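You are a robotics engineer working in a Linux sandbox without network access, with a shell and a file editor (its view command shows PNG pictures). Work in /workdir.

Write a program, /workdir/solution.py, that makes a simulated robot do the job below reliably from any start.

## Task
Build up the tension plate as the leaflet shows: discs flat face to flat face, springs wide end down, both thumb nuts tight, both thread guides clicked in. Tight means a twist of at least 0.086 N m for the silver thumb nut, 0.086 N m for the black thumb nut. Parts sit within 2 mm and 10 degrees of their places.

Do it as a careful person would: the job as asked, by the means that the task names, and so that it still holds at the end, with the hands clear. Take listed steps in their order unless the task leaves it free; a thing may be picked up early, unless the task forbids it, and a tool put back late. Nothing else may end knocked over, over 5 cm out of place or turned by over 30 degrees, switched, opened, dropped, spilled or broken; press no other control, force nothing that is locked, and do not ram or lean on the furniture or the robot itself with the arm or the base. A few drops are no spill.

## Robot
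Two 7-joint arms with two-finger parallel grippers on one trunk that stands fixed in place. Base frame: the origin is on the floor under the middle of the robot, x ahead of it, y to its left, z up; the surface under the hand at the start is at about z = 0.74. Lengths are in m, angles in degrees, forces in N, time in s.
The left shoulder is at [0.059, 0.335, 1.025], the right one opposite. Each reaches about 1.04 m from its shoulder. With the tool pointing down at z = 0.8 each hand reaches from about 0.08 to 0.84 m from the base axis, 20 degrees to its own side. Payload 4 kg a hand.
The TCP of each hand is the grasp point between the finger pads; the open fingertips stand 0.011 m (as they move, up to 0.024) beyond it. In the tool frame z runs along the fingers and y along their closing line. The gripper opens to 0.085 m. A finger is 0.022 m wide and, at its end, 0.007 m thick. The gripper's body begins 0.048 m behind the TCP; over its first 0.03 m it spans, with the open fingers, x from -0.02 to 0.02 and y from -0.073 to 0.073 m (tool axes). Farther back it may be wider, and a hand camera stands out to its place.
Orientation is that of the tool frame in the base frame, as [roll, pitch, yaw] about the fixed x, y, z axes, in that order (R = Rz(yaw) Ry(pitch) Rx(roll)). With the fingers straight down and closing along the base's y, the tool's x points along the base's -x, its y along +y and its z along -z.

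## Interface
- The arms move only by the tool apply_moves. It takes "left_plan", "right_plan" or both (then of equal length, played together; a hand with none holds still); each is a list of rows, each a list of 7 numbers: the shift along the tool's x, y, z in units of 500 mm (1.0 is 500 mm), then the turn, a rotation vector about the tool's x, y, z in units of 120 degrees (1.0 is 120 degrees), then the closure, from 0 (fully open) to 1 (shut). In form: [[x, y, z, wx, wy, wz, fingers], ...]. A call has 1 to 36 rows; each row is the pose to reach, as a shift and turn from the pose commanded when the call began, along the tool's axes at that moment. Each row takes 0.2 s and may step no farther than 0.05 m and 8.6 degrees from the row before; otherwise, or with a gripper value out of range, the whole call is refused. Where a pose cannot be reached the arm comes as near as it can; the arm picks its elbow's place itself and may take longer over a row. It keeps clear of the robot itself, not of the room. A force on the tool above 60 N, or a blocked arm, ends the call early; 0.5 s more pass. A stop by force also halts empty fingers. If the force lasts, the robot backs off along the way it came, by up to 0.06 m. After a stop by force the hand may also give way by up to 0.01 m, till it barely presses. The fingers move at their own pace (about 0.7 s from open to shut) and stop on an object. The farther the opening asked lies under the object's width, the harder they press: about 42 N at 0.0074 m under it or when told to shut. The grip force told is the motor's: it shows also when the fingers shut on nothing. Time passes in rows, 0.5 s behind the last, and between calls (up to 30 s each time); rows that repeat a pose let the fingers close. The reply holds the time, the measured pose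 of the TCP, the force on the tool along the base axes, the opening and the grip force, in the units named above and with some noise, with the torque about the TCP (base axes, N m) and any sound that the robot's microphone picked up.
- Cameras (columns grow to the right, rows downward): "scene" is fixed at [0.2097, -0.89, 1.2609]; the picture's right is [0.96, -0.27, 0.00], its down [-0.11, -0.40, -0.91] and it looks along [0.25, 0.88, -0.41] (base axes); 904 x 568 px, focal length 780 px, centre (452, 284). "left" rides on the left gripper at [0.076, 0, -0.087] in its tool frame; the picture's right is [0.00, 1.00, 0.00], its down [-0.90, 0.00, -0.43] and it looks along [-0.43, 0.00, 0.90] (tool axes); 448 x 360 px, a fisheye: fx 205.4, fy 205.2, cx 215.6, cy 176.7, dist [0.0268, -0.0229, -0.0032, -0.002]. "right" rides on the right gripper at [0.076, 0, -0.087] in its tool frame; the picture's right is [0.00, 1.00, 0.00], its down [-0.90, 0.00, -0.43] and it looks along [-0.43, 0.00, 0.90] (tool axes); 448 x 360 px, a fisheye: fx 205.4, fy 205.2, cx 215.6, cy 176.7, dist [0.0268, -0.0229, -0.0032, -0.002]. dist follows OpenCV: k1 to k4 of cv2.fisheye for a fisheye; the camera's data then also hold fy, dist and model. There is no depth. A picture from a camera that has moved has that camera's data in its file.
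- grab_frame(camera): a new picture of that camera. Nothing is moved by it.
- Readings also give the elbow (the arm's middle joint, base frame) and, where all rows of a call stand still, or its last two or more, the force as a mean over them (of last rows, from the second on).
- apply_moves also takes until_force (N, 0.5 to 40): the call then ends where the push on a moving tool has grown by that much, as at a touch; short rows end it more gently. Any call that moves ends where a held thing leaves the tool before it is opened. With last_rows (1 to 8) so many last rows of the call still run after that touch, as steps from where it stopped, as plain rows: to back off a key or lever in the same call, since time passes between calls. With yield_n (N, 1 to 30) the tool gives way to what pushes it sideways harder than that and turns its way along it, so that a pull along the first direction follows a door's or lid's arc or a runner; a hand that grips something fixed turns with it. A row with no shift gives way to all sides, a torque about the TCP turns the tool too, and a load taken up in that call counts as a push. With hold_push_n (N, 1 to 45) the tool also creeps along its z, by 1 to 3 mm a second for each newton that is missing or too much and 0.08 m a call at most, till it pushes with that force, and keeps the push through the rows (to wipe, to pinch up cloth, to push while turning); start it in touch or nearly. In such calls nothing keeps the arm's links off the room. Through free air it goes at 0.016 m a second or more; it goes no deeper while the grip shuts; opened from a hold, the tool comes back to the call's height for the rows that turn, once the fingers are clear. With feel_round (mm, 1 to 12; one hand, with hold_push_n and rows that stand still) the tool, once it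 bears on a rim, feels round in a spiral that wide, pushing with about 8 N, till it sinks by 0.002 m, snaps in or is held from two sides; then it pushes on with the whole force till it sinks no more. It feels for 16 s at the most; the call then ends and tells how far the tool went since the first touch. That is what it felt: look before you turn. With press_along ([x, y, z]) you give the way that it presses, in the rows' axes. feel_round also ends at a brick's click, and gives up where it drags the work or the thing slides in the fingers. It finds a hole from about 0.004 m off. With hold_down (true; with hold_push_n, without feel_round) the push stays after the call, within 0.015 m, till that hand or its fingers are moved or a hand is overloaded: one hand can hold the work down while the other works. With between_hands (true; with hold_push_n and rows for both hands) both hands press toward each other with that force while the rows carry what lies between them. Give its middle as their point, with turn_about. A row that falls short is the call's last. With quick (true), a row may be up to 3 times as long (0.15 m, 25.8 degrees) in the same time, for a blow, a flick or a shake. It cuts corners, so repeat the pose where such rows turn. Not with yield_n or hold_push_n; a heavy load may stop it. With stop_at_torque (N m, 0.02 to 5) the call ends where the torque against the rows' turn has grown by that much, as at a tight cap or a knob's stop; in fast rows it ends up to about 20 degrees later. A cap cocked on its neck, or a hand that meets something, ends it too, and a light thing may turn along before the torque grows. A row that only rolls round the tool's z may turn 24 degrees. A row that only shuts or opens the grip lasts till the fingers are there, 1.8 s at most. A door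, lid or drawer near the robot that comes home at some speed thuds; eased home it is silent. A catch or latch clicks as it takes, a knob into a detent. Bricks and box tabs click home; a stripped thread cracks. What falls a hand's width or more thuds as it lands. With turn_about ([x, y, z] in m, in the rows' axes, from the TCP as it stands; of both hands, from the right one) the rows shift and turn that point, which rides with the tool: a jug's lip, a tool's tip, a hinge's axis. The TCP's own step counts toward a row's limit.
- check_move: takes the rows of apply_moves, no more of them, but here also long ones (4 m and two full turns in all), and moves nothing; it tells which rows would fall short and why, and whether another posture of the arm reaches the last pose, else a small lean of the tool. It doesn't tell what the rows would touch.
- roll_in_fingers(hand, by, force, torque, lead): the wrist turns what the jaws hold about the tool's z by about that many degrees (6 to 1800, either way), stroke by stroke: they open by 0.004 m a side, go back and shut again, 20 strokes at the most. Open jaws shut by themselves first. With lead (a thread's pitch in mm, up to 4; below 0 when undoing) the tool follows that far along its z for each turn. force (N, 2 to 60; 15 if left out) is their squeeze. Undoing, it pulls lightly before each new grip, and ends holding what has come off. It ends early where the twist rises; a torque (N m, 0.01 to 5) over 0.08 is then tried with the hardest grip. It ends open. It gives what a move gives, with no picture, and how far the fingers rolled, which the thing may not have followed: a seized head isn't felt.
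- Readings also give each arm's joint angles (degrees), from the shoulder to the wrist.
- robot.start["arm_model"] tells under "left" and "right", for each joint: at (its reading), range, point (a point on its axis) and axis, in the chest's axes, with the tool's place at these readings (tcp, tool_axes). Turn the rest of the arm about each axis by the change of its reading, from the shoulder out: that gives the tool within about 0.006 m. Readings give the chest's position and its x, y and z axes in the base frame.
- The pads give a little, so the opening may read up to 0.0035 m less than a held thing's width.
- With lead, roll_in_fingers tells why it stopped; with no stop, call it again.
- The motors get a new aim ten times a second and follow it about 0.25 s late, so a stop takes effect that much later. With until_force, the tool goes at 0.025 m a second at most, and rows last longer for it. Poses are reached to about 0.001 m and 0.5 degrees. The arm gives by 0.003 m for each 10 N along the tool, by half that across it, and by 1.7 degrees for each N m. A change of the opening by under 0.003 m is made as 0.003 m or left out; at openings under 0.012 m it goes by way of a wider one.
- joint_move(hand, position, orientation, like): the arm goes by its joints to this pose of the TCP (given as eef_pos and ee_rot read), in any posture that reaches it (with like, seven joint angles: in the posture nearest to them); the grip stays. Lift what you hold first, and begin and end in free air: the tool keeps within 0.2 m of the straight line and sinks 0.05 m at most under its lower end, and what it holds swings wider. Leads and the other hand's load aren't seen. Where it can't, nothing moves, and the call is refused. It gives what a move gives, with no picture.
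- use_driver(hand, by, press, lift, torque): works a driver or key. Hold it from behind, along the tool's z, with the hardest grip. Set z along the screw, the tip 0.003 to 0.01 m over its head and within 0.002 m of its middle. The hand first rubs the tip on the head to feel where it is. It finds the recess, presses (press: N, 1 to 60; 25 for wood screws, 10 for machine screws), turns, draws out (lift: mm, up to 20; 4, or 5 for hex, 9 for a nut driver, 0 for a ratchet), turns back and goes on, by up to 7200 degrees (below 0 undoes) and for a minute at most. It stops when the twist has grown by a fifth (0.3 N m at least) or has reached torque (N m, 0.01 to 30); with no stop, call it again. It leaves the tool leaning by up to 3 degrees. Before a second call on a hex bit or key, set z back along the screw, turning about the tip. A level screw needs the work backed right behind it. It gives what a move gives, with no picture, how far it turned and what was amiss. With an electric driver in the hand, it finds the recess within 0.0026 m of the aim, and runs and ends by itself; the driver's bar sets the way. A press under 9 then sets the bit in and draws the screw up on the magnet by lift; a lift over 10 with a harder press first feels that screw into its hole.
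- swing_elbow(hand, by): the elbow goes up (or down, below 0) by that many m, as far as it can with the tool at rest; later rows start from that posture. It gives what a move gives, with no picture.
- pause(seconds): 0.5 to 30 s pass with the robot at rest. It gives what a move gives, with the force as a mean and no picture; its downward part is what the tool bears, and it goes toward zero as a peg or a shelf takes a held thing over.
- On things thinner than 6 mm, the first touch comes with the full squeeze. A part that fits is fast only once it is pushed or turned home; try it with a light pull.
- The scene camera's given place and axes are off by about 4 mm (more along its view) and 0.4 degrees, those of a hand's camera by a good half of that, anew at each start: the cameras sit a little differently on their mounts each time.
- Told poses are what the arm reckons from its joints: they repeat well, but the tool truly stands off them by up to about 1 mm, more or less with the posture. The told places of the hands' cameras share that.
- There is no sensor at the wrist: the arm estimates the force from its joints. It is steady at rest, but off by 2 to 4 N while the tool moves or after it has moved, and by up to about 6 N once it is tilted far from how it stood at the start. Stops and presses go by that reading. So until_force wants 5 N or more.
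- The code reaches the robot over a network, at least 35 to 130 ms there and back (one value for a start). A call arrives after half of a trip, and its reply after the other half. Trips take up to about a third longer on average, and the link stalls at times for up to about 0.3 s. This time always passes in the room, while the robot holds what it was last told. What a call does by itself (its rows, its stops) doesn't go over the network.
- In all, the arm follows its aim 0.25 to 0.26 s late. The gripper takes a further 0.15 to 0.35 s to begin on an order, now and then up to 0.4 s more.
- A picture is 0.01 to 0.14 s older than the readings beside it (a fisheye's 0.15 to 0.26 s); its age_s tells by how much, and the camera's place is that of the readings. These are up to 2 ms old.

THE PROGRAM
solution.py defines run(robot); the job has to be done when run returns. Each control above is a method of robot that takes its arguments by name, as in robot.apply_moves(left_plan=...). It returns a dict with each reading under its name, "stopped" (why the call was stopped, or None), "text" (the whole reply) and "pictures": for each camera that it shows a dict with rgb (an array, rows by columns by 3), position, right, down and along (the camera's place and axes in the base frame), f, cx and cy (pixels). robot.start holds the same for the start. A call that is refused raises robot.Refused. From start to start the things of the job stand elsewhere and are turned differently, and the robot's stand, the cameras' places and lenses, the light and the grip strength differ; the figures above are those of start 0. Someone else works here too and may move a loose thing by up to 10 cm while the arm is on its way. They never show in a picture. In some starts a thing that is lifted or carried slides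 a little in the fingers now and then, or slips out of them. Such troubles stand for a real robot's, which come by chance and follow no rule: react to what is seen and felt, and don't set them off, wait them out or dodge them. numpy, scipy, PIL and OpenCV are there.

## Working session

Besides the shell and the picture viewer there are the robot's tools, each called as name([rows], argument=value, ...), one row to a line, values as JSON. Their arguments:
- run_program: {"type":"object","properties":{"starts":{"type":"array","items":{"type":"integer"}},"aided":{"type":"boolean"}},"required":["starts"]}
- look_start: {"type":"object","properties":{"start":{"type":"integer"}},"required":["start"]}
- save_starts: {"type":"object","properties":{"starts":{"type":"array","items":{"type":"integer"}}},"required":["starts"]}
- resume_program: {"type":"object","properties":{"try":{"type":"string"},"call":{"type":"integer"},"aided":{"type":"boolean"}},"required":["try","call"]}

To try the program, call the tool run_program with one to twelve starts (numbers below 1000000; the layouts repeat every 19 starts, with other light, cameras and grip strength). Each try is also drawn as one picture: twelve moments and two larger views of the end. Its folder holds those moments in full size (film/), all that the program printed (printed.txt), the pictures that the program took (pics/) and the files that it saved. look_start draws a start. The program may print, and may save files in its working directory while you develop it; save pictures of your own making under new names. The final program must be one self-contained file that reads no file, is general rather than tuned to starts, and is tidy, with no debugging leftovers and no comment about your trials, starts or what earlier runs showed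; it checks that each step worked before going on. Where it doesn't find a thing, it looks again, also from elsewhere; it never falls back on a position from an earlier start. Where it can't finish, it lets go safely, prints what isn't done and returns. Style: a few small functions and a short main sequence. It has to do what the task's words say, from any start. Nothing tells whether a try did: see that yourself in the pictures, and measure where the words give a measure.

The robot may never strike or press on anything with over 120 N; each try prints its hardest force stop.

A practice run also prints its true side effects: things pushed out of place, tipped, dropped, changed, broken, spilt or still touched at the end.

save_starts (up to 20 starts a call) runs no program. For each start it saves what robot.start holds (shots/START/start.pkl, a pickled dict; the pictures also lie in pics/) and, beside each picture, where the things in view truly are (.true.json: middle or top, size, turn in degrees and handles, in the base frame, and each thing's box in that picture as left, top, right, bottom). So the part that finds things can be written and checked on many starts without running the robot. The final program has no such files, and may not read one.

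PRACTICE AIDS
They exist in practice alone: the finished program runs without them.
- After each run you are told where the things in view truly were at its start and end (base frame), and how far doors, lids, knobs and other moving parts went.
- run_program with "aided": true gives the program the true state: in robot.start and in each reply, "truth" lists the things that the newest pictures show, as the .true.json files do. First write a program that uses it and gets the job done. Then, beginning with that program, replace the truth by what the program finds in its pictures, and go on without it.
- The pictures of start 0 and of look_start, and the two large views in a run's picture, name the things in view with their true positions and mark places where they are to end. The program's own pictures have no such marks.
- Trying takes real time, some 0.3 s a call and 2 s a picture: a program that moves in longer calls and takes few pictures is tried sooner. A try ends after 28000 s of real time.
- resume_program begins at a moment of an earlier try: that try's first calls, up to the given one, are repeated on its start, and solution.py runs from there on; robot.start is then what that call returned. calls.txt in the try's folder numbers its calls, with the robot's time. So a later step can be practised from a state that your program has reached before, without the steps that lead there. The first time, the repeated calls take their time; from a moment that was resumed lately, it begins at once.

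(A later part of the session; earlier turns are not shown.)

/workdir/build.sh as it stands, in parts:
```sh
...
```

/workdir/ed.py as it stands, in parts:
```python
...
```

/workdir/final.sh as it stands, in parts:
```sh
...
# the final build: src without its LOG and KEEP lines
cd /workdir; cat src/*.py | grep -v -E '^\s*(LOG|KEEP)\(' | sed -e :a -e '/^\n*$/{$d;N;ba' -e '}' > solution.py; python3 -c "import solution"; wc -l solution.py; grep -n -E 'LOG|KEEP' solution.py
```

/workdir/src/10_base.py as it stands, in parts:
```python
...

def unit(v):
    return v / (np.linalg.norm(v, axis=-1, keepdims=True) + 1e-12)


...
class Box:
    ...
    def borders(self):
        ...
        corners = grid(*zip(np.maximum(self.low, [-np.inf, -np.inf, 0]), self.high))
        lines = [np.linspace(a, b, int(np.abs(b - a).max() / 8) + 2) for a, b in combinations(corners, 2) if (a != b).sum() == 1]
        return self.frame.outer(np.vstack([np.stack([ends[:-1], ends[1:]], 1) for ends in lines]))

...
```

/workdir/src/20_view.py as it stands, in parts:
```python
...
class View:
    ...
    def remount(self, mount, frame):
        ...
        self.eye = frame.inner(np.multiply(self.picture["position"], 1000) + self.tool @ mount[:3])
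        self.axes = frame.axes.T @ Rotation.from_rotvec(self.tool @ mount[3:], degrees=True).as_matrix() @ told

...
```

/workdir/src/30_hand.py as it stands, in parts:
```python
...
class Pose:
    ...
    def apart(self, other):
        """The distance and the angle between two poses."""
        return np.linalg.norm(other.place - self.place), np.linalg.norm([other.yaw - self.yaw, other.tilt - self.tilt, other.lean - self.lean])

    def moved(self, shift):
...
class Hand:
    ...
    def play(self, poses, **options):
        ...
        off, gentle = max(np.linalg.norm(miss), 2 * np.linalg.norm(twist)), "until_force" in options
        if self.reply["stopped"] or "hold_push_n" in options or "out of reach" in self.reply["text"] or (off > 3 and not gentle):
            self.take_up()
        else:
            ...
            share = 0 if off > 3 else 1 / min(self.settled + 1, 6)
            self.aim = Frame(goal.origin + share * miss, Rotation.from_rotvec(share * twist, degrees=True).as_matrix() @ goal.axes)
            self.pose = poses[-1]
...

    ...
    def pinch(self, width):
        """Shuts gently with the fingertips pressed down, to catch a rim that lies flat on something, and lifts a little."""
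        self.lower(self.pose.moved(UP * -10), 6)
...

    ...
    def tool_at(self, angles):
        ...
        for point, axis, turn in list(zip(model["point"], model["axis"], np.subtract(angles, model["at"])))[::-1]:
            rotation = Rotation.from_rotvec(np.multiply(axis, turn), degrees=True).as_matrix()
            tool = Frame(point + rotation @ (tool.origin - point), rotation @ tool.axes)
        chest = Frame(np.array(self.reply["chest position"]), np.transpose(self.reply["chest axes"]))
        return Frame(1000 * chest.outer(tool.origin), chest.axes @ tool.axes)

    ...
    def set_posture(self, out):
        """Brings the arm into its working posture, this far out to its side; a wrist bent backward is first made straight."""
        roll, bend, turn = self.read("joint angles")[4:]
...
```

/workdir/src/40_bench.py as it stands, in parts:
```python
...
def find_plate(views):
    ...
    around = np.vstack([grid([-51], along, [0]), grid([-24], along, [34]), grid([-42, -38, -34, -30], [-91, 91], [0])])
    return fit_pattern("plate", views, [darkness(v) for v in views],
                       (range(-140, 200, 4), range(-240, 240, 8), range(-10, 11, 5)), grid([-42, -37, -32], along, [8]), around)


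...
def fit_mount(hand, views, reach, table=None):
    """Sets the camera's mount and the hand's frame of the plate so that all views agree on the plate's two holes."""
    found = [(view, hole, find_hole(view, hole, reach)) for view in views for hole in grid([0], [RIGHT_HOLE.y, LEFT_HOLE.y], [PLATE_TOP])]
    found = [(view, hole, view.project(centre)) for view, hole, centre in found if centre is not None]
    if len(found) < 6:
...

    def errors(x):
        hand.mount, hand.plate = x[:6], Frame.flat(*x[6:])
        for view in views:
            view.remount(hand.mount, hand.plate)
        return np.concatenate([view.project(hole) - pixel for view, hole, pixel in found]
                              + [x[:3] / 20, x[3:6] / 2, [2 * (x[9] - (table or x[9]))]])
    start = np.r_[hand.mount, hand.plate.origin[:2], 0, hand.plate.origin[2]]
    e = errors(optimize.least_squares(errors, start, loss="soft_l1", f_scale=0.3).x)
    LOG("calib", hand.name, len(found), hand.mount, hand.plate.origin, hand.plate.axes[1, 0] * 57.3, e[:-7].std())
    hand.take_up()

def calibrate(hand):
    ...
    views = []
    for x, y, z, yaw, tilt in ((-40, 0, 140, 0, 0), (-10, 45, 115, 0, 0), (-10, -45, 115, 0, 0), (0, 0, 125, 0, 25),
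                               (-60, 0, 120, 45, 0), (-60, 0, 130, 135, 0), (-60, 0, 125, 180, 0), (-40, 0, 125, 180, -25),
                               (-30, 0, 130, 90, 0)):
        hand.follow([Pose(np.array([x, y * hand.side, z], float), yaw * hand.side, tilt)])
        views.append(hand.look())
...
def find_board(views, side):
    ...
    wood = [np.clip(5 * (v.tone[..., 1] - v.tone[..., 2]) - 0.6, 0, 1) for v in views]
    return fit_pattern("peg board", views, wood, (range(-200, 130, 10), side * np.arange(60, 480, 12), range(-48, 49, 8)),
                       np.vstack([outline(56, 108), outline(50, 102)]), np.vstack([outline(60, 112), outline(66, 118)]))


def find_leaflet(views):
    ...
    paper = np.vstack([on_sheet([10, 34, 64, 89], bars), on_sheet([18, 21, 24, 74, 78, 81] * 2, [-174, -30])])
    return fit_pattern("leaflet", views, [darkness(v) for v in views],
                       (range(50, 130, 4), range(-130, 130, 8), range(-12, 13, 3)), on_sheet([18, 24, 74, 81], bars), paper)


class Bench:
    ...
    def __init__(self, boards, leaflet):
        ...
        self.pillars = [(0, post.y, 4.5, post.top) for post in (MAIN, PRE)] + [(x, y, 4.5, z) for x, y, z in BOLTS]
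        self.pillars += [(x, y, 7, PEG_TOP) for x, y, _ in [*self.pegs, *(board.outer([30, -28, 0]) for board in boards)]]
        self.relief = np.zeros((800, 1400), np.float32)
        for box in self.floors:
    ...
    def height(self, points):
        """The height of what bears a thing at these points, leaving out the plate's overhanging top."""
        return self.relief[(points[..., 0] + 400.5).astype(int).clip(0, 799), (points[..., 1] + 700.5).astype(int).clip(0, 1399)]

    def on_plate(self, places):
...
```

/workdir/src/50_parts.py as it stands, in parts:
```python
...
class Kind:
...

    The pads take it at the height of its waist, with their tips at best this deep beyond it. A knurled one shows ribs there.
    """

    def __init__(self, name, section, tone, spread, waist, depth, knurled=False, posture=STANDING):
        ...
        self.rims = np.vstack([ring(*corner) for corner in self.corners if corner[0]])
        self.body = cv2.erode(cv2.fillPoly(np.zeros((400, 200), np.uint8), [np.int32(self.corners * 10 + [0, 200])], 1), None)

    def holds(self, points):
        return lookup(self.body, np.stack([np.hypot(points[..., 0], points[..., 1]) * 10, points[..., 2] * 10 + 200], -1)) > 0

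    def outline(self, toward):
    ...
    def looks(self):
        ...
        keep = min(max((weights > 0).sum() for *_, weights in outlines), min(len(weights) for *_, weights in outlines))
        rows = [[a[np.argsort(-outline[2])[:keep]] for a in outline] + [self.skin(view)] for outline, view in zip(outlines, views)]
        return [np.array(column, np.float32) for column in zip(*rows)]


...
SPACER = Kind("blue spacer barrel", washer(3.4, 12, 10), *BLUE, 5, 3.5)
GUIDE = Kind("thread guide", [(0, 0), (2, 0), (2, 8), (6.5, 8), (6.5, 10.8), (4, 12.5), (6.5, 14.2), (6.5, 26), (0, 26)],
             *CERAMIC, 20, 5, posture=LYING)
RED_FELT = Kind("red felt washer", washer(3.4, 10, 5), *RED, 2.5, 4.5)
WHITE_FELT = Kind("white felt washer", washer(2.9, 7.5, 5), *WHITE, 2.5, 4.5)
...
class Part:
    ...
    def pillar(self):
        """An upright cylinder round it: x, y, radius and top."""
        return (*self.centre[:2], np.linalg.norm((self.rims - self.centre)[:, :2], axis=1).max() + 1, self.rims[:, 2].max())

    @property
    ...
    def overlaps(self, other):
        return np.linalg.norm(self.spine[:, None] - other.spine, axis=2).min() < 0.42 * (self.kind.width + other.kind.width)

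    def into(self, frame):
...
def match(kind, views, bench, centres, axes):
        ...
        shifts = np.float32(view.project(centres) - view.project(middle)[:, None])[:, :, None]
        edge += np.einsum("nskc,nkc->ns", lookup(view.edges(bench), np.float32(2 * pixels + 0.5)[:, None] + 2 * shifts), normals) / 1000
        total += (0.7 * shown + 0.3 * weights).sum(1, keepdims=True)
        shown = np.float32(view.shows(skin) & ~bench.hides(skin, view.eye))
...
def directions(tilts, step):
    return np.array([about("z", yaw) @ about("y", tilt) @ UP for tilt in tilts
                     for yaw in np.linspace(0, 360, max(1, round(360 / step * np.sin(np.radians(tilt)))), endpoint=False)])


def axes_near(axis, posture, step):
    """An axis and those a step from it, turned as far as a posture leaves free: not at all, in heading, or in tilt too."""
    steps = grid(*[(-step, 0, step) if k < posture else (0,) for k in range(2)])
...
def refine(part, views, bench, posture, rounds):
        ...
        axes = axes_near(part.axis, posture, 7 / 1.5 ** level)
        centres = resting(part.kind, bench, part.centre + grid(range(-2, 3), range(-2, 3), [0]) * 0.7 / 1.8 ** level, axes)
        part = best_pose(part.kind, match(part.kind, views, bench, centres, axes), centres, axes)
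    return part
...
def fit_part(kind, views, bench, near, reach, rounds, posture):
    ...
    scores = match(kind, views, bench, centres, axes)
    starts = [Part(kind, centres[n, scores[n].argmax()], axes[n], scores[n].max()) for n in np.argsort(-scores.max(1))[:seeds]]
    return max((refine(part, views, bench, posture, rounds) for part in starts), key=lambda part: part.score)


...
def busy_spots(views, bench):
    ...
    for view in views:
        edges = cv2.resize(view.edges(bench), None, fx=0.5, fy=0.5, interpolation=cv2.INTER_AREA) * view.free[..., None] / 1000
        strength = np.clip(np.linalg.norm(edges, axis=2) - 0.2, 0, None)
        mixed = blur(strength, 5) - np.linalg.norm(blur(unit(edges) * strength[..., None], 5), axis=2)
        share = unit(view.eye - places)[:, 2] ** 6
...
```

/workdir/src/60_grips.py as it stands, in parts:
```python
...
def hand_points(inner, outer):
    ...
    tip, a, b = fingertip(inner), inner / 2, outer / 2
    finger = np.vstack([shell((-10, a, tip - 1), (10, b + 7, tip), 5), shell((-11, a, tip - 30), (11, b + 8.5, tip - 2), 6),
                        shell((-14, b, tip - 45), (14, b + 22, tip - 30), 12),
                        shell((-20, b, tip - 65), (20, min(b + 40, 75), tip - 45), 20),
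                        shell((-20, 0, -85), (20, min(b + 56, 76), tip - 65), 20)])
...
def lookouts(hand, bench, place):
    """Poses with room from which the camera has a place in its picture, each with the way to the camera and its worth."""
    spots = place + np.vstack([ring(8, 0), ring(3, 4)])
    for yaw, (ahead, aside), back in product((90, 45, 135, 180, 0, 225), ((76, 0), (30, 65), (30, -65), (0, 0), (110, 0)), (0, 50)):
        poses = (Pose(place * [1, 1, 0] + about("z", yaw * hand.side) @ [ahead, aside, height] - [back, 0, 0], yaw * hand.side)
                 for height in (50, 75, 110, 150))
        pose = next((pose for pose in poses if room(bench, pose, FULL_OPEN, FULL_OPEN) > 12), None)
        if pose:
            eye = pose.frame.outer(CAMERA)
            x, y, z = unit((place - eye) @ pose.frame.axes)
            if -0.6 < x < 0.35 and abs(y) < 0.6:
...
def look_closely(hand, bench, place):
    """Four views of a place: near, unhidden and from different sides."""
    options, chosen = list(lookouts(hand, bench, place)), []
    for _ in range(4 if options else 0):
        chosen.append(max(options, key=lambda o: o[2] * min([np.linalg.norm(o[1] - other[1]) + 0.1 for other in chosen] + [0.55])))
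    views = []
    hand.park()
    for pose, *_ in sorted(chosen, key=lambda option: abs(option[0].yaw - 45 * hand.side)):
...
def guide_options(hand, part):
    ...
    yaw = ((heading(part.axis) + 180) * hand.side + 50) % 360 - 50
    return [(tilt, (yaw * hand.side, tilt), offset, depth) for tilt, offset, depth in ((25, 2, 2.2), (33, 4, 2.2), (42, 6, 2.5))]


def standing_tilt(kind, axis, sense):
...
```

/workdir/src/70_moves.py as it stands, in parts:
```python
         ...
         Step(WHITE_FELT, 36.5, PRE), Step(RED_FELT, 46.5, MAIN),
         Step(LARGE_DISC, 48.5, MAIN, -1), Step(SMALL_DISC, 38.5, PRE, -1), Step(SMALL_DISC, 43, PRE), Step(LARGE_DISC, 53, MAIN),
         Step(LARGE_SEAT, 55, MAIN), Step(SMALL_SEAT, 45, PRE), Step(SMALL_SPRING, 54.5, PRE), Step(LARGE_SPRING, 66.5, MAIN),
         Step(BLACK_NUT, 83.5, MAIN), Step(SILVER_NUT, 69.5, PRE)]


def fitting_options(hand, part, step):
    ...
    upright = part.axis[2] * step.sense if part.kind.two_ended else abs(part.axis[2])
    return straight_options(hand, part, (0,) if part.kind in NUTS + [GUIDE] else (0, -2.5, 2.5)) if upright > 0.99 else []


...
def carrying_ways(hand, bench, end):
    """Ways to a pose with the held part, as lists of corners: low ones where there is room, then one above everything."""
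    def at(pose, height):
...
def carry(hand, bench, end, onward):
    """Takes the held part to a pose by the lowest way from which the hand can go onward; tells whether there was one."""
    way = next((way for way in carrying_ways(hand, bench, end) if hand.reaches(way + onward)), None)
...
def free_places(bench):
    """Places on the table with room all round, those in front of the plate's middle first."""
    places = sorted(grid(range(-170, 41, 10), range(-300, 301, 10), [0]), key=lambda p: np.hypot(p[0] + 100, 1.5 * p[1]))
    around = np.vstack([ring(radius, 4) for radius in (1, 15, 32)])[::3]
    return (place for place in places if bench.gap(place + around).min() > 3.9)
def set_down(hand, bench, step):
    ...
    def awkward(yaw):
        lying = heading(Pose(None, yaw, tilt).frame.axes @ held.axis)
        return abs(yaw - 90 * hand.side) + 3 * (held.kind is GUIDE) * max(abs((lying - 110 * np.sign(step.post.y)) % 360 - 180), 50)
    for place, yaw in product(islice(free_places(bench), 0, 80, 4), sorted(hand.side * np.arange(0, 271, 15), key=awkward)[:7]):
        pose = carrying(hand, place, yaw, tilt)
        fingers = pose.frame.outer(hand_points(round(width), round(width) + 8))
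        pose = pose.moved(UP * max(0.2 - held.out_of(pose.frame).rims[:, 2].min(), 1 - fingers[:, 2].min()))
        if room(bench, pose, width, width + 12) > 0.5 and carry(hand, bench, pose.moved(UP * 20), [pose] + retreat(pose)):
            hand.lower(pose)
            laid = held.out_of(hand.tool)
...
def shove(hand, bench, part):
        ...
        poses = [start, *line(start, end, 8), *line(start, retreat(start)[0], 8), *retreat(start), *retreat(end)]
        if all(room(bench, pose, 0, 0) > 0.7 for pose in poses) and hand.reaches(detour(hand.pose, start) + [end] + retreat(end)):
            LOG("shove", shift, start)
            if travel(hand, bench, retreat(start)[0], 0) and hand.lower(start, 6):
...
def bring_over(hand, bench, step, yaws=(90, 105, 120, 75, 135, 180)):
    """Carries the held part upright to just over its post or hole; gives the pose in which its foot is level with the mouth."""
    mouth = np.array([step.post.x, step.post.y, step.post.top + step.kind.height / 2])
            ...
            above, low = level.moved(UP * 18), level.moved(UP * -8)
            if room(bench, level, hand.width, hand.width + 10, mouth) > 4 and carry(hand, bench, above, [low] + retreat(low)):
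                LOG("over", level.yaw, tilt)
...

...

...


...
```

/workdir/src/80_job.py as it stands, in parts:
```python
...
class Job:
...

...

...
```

```bash
cd /workdir && cp -r src old/src_040a && cat > /tmp/e.py <<'EOF'
import sys; sys.path.insert(0,'/workdir')
from ed import sub
sub('10_base.py',
('''        lines = [np.linspace(a, b, int(np.abs(b - a).max() / 8) + 2) for a, b in combinations(corners, 2) if (a != b).sum() == 1]
''','''        edges = [(a, b) for a, b in combinations(corners, 2) if (a != b).sum() == 1]
        lines = [np.linspace(a, b, int(np.abs(b - a).max() / 8) + 2) for a, b in edges]
'''),
('''def unit(v):
''','''def rotation(vector):
    return Rotation.from_rotvec(vector, degrees=True).as_matrix()


def unit(v):
'''))
sub('20_view.py',
('Rotation.from_rotvec(self.tool @ mount[3:], degrees=True).as_matrix()','rotation(self.tool @ mount[3:])'))
sub('30_hand.py',
('''        return np.linalg.norm(other.place - self.place), np.linalg.norm([other.yaw - self.yaw, other.tilt - self.tilt, other.lean - self.lean])
''','''        turn = other.yaw - self.yaw, other.tilt - self.tilt, other.lean - self.lean
        return np.linalg.norm(other.place - self.place), np.linalg.norm(turn)
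'''),
('''        if self.reply["stopped"] or "hold_push_n" in options or "out of reach" in self.reply["text"] or (off > 3 and not gentle):
''','''        cut_short = self.reply["stopped"] or "out of reach" in self.reply["text"]
        if cut_short or "hold_push_n" in options or (off > 3 and not gentle):
'''),
('Rotation.from_rotvec(share * twist, degrees=True).as_matrix() @ goal.axes','rotation(share * twist) @ goal.axes'),
('"""Shuts gently with the fingertips pressed down, to catch a rim that lies flat on something, and lifts a little."""',
 '"""Shuts gently with the fingertips pressed down, to catch a rim that lies flat, and lifts a little."""'),
('"""Brings the arm into its working posture, this far out to its side; a wrist bent backward is first made straight."""',
 '"""Brings the arm into its working posture, this far to its side; a wrist bent back is first made straight."""'),
('''            rotation = Rotation.from_rotvec(np.multiply(axis, turn), degrees=True).as_matrix()
            tool = Frame(point + rotation @ (tool.origin - point), rotation @ tool.axes)
''','''            joint = rotation(np.multiply(axis, turn))
            tool = Frame(point + joint @ (tool.origin - point), joint @ tool.axes)
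'''))
sub('40_bench.py',
('''    return fit_pattern("plate", views, [darkness(v) for v in views],
                       (range(-140, 200, 4), range(-240, 240, 8), range(-10, 11, 5)), grid([-42, -37, -32], along, [8]), around)
''','''    ranges = range(-140, 200, 4), range(-240, 240, 8), range(-10, 11, 5)
    return fit_pattern("plate", views, [darkness(v) for v in views], ranges, grid([-42, -37, -32], along, [8]), around)
'''),
('''    found = [(view, hole, find_hole(view, hole, reach)) for view in views for hole in grid([0], [RIGHT_HOLE.y, LEFT_HOLE.y], [PLATE_TOP])]
''','''    holes = grid([0], [RIGHT_HOLE.y, LEFT_HOLE.y], [PLATE_TOP])
    found = [(view, hole, find_hole(view, hole, reach)) for view in views for hole in holes]
'''),
('''    e = errors(optimize.least_squares(errors, start, loss="soft_l1", f_scale=0.3).x)
    LOG("calib", hand.name, len(found), hand.mount, hand.plate.origin, hand.plate.axes[1, 0] * 57.3, e[:-7].std())
''','''    adopt(optimize.least_squares(errors, start, loss="soft_l1", f_scale=0.3).x)
    LOG("calib", hand.name, len(found), hand.mount, hand.plate.origin, hand.plate.axes[1, 0] * 57.3)
'''),
('''    def errors(x):
        hand.mount, hand.plate = x[:6], Frame.flat(*x[6:])
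        for view in views:
            view.remount(hand.mount, hand.plate)
''','''    def adopt(x):
        hand.mount, hand.plate = x[:6], Frame.flat(*x[6:])
        for view in views:
            view.remount(hand.mount, hand.plate)

    def errors(x):
        adopt(x)
'''),
('''    for x, y, z, yaw, tilt in ((-40, 0, 140, 0, 0), (-10, 45, 115, 0, 0), (-10, -45, 115, 0, 0), (0, 0, 125, 0, 25),
                               (-60, 0, 120, 45, 0), (-60, 0, 130, 135, 0), (-60, 0, 125, 180, 0), (-40, 0, 125, 180, -25),
                               (-30, 0, 130, 90, 0)):
''','''    for x, y, z, yaw, tilt in ((-40, 0, 140, 0, 0), (-10, 45, 115, 0, 0), (-10, -45, 115, 0, 0),
                               (0, 0, 125, 0, 25), (-60, 0, 120, 45, 0), (-60, 0, 130, 135, 0),
                               (-60, 0, 125, 180, 0), (-40, 0, 125, 180, -25), (-30, 0, 130, 90, 0)):
'''),
('''    return fit_pattern("peg board", views, wood, (range(-200, 130, 10), side * np.arange(60, 480, 12), range(-48, 49, 8)),
                       np.vstack([outline(56, 108), outline(50, 102)]), np.vstack([outline(60, 112), outline(66, 118)]))
''','''    ranges = range(-200, 130, 10), side * np.arange(60, 480, 12), range(-48, 49, 8)
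    inside, outside = np.vstack([outline(56, 108), outline(50, 102)]), np.vstack([outline(60, 112), outline(66, 118)])
    return fit_pattern("peg board", views, wood, ranges, inside, outside)
'''),
('''    return fit_pattern("leaflet", views, [darkness(v) for v in views],
                       (range(50, 130, 4), range(-130, 130, 8), range(-12, 13, 3)), on_sheet([18, 24, 74, 81], bars), paper)
''','''    ranges = range(50, 130, 4), range(-130, 130, 8), range(-12, 13, 3)
    return fit_pattern("leaflet", views, [darkness(v) for v in views], ranges, on_sheet([18, 24, 74, 81], bars), paper)
'''),
('''        self.pillars += [(x, y, 7, PEG_TOP) for x, y, _ in [*self.pegs, *(board.outer([30, -28, 0]) for board in boards)]]
''','''        self.pillars += [(x, y, 7, PEG_TOP) for x, y, _ in [*self.pegs, *(b.outer([30, -28, 0]) for b in boards)]]
'''),
('''        return self.relief[(points[..., 0] + 400.5).astype(int).clip(0, 799), (points[..., 1] + 700.5).astype(int).clip(0, 1399)]
''','''        rows, columns = (points[..., 0] + 400.5).astype(int), (points[..., 1] + 700.5).astype(int)
        return self.relief[rows.clip(0, 799), columns.clip(0, 1399)]
'''))
sub('50_parts.py',
('''    The pads take it at the height of its waist, with their tips at best this deep beyond it. A knurled one shows ribs there.
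''','''    The pads take it at the height of its waist, with their tips at best this deep beyond it.
    A knurled one shows ribs there.
'''),
('''        self.body = cv2.erode(cv2.fillPoly(np.zeros((400, 200), np.uint8), [np.int32(self.corners * 10 + [0, 200])], 1), None)
''','''        filled = cv2.fillPoly(np.zeros((400, 200), np.uint8), [np.int32(self.corners * 10 + [0, 200])], 1)
        self.body = cv2.erode(filled, None)
'''),
('''        return lookup(self.body, np.stack([np.hypot(points[..., 0], points[..., 1]) * 10, points[..., 2] * 10 + 200], -1)) > 0
''','''        radius, height = np.hypot(points[..., 0], points[..., 1]), points[..., 2]
        return lookup(self.body, np.stack([radius * 10, height * 10 + 200], -1)) > 0
'''),
('''        rows = [[a[np.argsort(-outline[2])[:keep]] for a in outline] + [self.skin(view)] for outline, view in zip(outlines, views)]
''','''        rows = [[a[np.argsort(-outline[2])[:keep]] for a in outline] + [self.skin(view)]
                for outline, view in zip(outlines, views)]
'''),
('''GUIDE = Kind("thread guide", [(0, 0), (2, 0), (2, 8), (6.5, 8), (6.5, 10.8), (4, 12.5), (6.5, 14.2), (6.5, 26), (0, 26)],
             *CERAMIC, 20, 5, posture=LYING)
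''','''GUIDE_SECTION = [(0, 0), (2, 0), (2, 8), (6.5, 8), (6.5, 10.8), (4, 12.5), (6.5, 14.2), (6.5, 26), (0, 26)]
GUIDE = Kind("thread guide", GUIDE_SECTION, *CERAMIC, 20, 5, posture=LYING)
'''),
('''        return (*self.centre[:2], np.linalg.norm((self.rims - self.centre)[:, :2], axis=1).max() + 1, self.rims[:, 2].max())
''','''        radius = np.linalg.norm((self.rims - self.centre)[:, :2], axis=1).max() + 1
        return (*self.centre[:2], radius, self.rims[:, 2].max())
'''),
('''        return np.linalg.norm(self.spine[:, None] - other.spine, axis=2).min() < 0.42 * (self.kind.width + other.kind.width)
''','''        apart = np.linalg.norm(self.spine[:, None] - other.spine, axis=2).min()
        return apart < 0.42 * (self.kind.width + other.kind.width)
'''),
('''        edge += np.einsum("nskc,nkc->ns", lookup(view.edges(bench), np.float32(2 * pixels + 0.5)[:, None] + 2 * shifts), normals) / 1000
''','''        edges = lookup(view.edges(bench), np.float32(2 * pixels + 0.5)[:, None] + 2 * shifts)
        edge += np.einsum("nskc,nkc->ns", edges, normals) / 1000
'''),
('''    return np.array([about("z", yaw) @ about("y", tilt) @ UP for tilt in tilts
                     for yaw in np.linspace(0, 360, max(1, round(360 / step * np.sin(np.radians(tilt)))), endpoint=False)])
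''','''    """Axes at each tilt from upright, all the way round and about a step apart."""
    def yaws(tilt):
        return np.linspace(0, 360, max(1, round(360 / step * np.sin(np.radians(tilt)))), endpoint=False)
    return np.array([about("z", yaw) @ about("y", tilt) @ UP for tilt in tilts for yaw in yaws(tilt)])
'''),
('"""An axis and those a step from it, turned as far as a posture leaves free: not at all, in heading, or in tilt too."""',
 '"""An axis and those a step from it, as far as a posture leaves it free: not, in heading, or in tilt too."""'),
('''        centres = resting(part.kind, bench, part.centre + grid(range(-2, 3), range(-2, 3), [0]) * 0.7 / 1.8 ** level, axes)
''','''        places = part.centre + grid(range(-2, 3), range(-2, 3), [0]) * 0.7 / 1.8 ** level
        centres = resting(part.kind, bench, places, axes)
'''),
('''    starts = [Part(kind, centres[n, scores[n].argmax()], axes[n], scores[n].max()) for n in np.argsort(-scores.max(1))[:seeds]]
    return max((refine(part, views, bench, posture, rounds) for part in starts), key=lambda part: part.score)
''','''    rough = [best_pose(kind, scores[[n]], centres[[n]], axes[[n]]) for n in np.argsort(-scores.max(1))[:seeds]]
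    return max((refine(part, views, bench, posture, rounds) for part in rough), key=lambda part: part.score)
'''),
('''        edges = cv2.resize(view.edges(bench), None, fx=0.5, fy=0.5, interpolation=cv2.INTER_AREA) * view.free[..., None] / 1000
''','''        edges = cv2.resize(view.edges(bench), None, fx=0.5, fy=0.5, interpolation=cv2.INTER_AREA)
        edges = edges * view.free[..., None] / 1000
'''))
sub('60_grips.py',
('''    finger = np.vstack([shell((-10, a, tip - 1), (10, b + 7, tip), 5), shell((-11, a, tip - 30), (11, b + 8.5, tip - 2), 6),
''','''    finger = np.vstack([shell((-10, a, tip - 1), (10, b + 7, tip), 5),
                        shell((-11, a, tip - 30), (11, b + 8.5, tip - 2), 6),
'''),
('"""Poses with room from which the camera has a place in its picture, each with the way to the camera and its worth."""',
 '"""Poses with room from which the camera sees a place, each with the way to the camera and its worth."""'),
('''    for yaw, (ahead, aside), back in product((90, 45, 135, 180, 0, 225), ((76, 0), (30, 65), (30, -65), (0, 0), (110, 0)), (0, 50)):
        poses = (Pose(place * [1, 1, 0] + about("z", yaw * hand.side) @ [ahead, aside, height] - [back, 0, 0], yaw * hand.side)
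                 for height in (50, 75, 110, 150))
''','''    offsets = (76, 0, 0), (30, 65, 0), (30, -65, 0), (0, 0, 0), (110, 0, 0)
    for yaw, offset, back in product((90, 45, 135, 180, 0, 225), offsets, (0, 50)):
        foot = place * [1, 1, 0] + about("z", yaw * hand.side) @ offset - [back, 0, 0]
        poses = (Pose(foot + UP * height, yaw * hand.side) for height in (50, 75, 110, 150))
'''),
('''    options, chosen = list(lookouts(hand, bench, place)), []
    for _ in range(4 if options else 0):
        chosen.append(max(options, key=lambda o: o[2] * min([np.linalg.norm(o[1] - other[1]) + 0.1 for other in chosen] + [0.55])))
    views = []
''','''    def gain(option):
        _, way, worth = option
        return worth * min([np.linalg.norm(way - other) + 0.1 for _, other, _ in chosen] + [0.55])
    options, chosen, views = list(lookouts(hand, bench, place)), [], []
    for _ in range(4 if options else 0):
        chosen.append(max(options, key=gain))
'''),
('''    return [(tilt, (yaw * hand.side, tilt), offset, depth) for tilt, offset, depth in ((25, 2, 2.2), (33, 4, 2.2), (42, 6, 2.5))]
''','''    return [(tilt, (yaw * hand.side, tilt), offset, depth)
            for tilt, offset, depth in ((25, 2, 2.2), (33, 4, 2.2), (42, 6, 2.5))]
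'''))
sub('70_moves.py',
('''         Step(LARGE_DISC, 48.5, MAIN, -1), Step(SMALL_DISC, 38.5, PRE, -1), Step(SMALL_DISC, 43, PRE), Step(LARGE_DISC, 53, MAIN),
         Step(LARGE_SEAT, 55, MAIN), Step(SMALL_SEAT, 45, PRE), Step(SMALL_SPRING, 54.5, PRE), Step(LARGE_SPRING, 66.5, MAIN),
''','''         Step(LARGE_DISC, 48.5, MAIN, -1), Step(SMALL_DISC, 38.5, PRE, -1),
         Step(SMALL_DISC, 43, PRE), Step(LARGE_DISC, 53, MAIN),
         Step(LARGE_SEAT, 55, MAIN), Step(SMALL_SEAT, 45, PRE),
         Step(SMALL_SPRING, 54.5, PRE), Step(LARGE_SPRING, 66.5, MAIN),
'''),
('''    return straight_options(hand, part, (0,) if part.kind in NUTS + [GUIDE] else (0, -2.5, 2.5)) if upright > 0.99 else []
''','''    offsets = (0,) if part.kind in NUTS + [GUIDE] else (0, -2.5, 2.5)
    return straight_options(hand, part, offsets) if upright > 0.99 else []
'''),
('"""Ways to a pose with the held part, as lists of corners: low ones where there is room, then one above everything."""',
 '"""Ways to a pose with the held part, as lists of corners: low ones where there is room, then a high one."""'),
('"""Takes the held part to a pose by the lowest way from which the hand can go onward; tells whether there was one."""',
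 '"""Takes the held part to a pose by the lowest way that lets the hand go onward; tells whether there was one."""'),
('''    places = sorted(grid(range(-170, 41, 10), range(-300, 301, 10), [0]), key=lambda p: np.hypot(p[0] + 100, 1.5 * p[1]))
''','''    table = grid(range(-170, 41, 10), range(-300, 301, 10), [0])
    places = sorted(table, key=lambda place: np.hypot(place[0] + 100, 1.5 * place[1]))
'''),
('''        return abs(yaw - 90 * hand.side) + 3 * (held.kind is GUIDE) * max(abs((lying - 110 * np.sign(step.post.y)) % 360 - 180), 50)
    for place, yaw in product(islice(free_places(bench), 0, 80, 4), sorted(hand.side * np.arange(0, 271, 15), key=awkward)[:7]):
''','''        astray = abs((lying - 110 * np.sign(step.post.y)) % 360 - 180)
        return abs(yaw - 90 * hand.side) + 3 * (held.kind is GUIDE) * max(astray, 50)
    yaws = sorted(hand.side * np.arange(0, 271, 15), key=awkward)[:7]
    for place, yaw in product(islice(free_places(bench), 0, 80, 4), yaws):
'''),
('''        if room(bench, pose, width, width + 12) > 0.5 and carry(hand, bench, pose.moved(UP * 20), [pose] + retreat(pose)):
''','''        roomy = room(bench, pose, width, width + 12) > 0.5
        if roomy and carry(hand, bench, pose.moved(UP * 20), [pose] + retreat(pose)):
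'''),
('''        if all(room(bench, pose, 0, 0) > 0.7 for pose in poses) and hand.reaches(detour(hand.pose, start) + [end] + retreat(end)):
''','''        roomy = all(room(bench, pose, 0, 0) > 0.7 for pose in poses)
        if roomy and hand.reaches(detour(hand.pose, start) + [end] + retreat(end)):
'''),
('"""Carries the held part upright to just over its post or hole; gives the pose in which its foot is level with the mouth."""',
 '"""Carries the held part upright to just over its post or hole; gives the pose that has its foot at the mouth."""'),
('''            if room(bench, level, hand.width, hand.width + 10, mouth) > 4 and carry(hand, bench, above, [low] + retreat(low)):
''','''            roomy = room(bench, level, hand.width, hand.width + 10, mouth) > 4
            if roomy and carry(hand, bench, above, [low] + retreat(low)):
'''),
('''    pegs = [peg for peg in bench.pegs if peg[1] * hand.side > 0 and not any(map(Part(kind, peg, UP).overlaps, bench.parts))]
''','''    pegs = [peg for peg in bench.pegs
            if peg[1] * hand.side > 0 and not any(map(Part(kind, peg, UP).overlaps, bench.parts))]
'''),
('"""Starts the nut on its thread without letting go, makes sure by a light pull that it has caught, and tightens it."""',
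 '"""Starts the nut on its thread, makes sure by a light pull that it has caught, and tightens it."""'),
('''    start = hand.tool.origin[2]
''',''),
('LOG("nut", start - hand.tool.origin[2], hand.tool.origin)','LOG("nut", hand.tool.origin)'))
sub('80_job.py',
('''        return sorted((hand for hand in self.hands if hand.side * place[1] > -150), key=lambda hand: -hand.side * place[1])
''','''        hands = [hand for hand in self.hands if hand.side * place[1] > -150]
        return sorted(hands, key=lambda hand: -hand.side * place[1])
'''),
('''            for search in [(bench.pegs, 3, STANDING)] * (kind in ON_PEGS) + [(spots, 8, posture) for posture in postures]:
''','''            on_pegs = [(bench.pegs, 3, STANDING)] * (kind in ON_PEGS)
            for search in on_pegs + [(spots, 8, posture) for posture in postures]:
'''),
('''                spots = [s for s in spots if part.score < 0.55 or np.linalg.norm((s - part.centre)[:2]) > kind.width / 2 + 6]
''','''                if part.score >= 0.55:
                    spots = [spot for spot in spots if np.linalg.norm((spot - part.centre)[:2]) > kind.width / 2 + 6]
'''),
('"""What lies at a guessed place, from a close look: a part of the guessed kind, unless another kind fits better."""',
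 '"""What lies at a guessed place, from a close look: a part of the guessed kind, unless another fits better."""'),
('''            fits += [fit_part(kind, views, self.bench, centre, 4, 2, kind.posture) for kind in {step.kind for step in self.todo} - {guess.kind}]
''','''            rivals = {step.kind for step in self.todo} - {guess.kind}
            fits += [fit_part(kind, views, self.bench, centre, 4, 2, kind.posture) for kind in rivals]
'''),
('''            for guess in guesses + sorted((part for part in self.spare if part.kind is step.kind), key=self.trust)[::-1][:3]:
''','''            spare = sorted((part for part in self.spare if part.kind is step.kind), key=self.trust)[::-1]
            for guess in guesses + spare[:3]:
'''),
('"""Takes the part for a step in the grip that it is fitted with, first laying it down anew where it lies badly."""',
 '"""Takes the part for a step in the grip that it is fitted with, first laying it anew where it lies badly."""'),
('''        before = fit_on_post(step, self.post_views.get(step.post) or look_at_post(hand, self.bench, step.post), self.bench)
''','''        views = self.post_views.get(step.post) or look_at_post(hand, self.bench, step.post)
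        before = fit_on_post(step, views, self.bench)
'''),
('''            click_in(hand, self.bench, step) if begun else fit_guide(self.fetch(step), self.bench, step)
        elif step.kind in NUTS:
            tighten_again(hand, self.bench, step, begun) if begun else fit_nut(self.fetch(step), self.bench, step)
''','''            if not begun:
                hand = self.fetch(step)
                stand_guide(hand, self.bench, step)
            click_in(hand, self.bench, step)
        elif step.kind in NUTS and begun:
            tighten_again(hand, self.bench, step, begun)
        elif step.kind in NUTS:
            fit_nut(self.fetch(step), self.bench, step)
'''))
sub('70_moves.py',('''def fit_guide(hand, bench, step):
    sink(hand, step, bring_over(hand, bench, step), 7, 4)
    release(hand, 5.5)
    click_in(hand, bench, step)
''','''def stand_guide(hand, bench, step):
    """Stands the held guide in its hole."""
    sink(hand, step, bring_over(hand, bench, step), 7, 4)
    release(hand, 5.5)
'''),
('''def fit_ring(hand, bench, step):
''','''def fit_ring(hand, bench, step):
    """Threads the held part down its post, and lets go just above its place."""
'''))
EOF
python3 /tmp/e.py && ./final.sh && awk 'length>120' solution.py; cat > unused.py <<'EOF'
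import ast,re,collections
s=open('solution.py').read(); t=ast.parse(s)
names=collections.Counter(re.findall(r'[A-Za-z_]\w*',re.sub(r'""".*?"""','',s,flags=re.S)))
for n in ast.walk(t):
    if isinstance(n,(ast.FunctionDef,ast.ClassDef)) and names[n.name]<2: print('unused def',n.name)
    if isinstance(n,ast.FunctionDef):
        st={x.id for x in ast.walk(n) if isinstance(x,ast.Name) and isinstance(x.ctx,ast.Store)}|{a.arg for a in n.args.args}
        ld={x.id for x in ast.walk(n) if isinstance(x,ast.Name) and isinstance(x.ctx,ast.Load)}
        if st-ld-{'_','self'}: print(n.name,st-ld-{'_'})
        if n.end_lineno-n.lineno>24: print('long',n.name,n.end_lineno-n.lineno)
for n in t.body:
    if isinstance(n,(ast.Assign,ast.Import,ast.ImportFrom)):
        for x in ast.walk(n):
            k=x.id if isinstance(x,ast.Name) and isinstance(x.ctx,ast.Store) else (x.asname or x.name) if isinstance(x,ast.alias) else None
            if k and names[k]<2: print('unused',k)
EOF
python3 unused.py; ./build.sh; python3 t23.py 0 5 15 17 18
```

```text
1579 solution.py
lookouts {'z'}
unused def run
unused def __str__
0 12s thread guide 0.33 | thread guide 0.35  sparemax 0.17
5 17s thread guide 0.34 | black thumb nut 0.36 | thread guide 0.31  sparemax 0.40
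15 14s !!large beehive spring spare *0.20 0.17 0.16 FALSE large beehive spring[45. 79. 16.]0.32 sparemax 0.31
17 18s silver thumb nut 0.37 | thread guide 0.32  sparemax 0.28
18 16s !!black thumb nut spare *0.16  sparemax 0.32
```

```bash
cd /workdir && python3 - <<'EOF'
from ed import sub
sub('60_grips.py',('x, y, z = unit((place - eye) @ pose.frame.axes)','x, y, _ = unit((place - eye) @ pose.frame.axes)'))
EOF
./build.sh; cp -r src old/src_040
```

```text
(no output)
```

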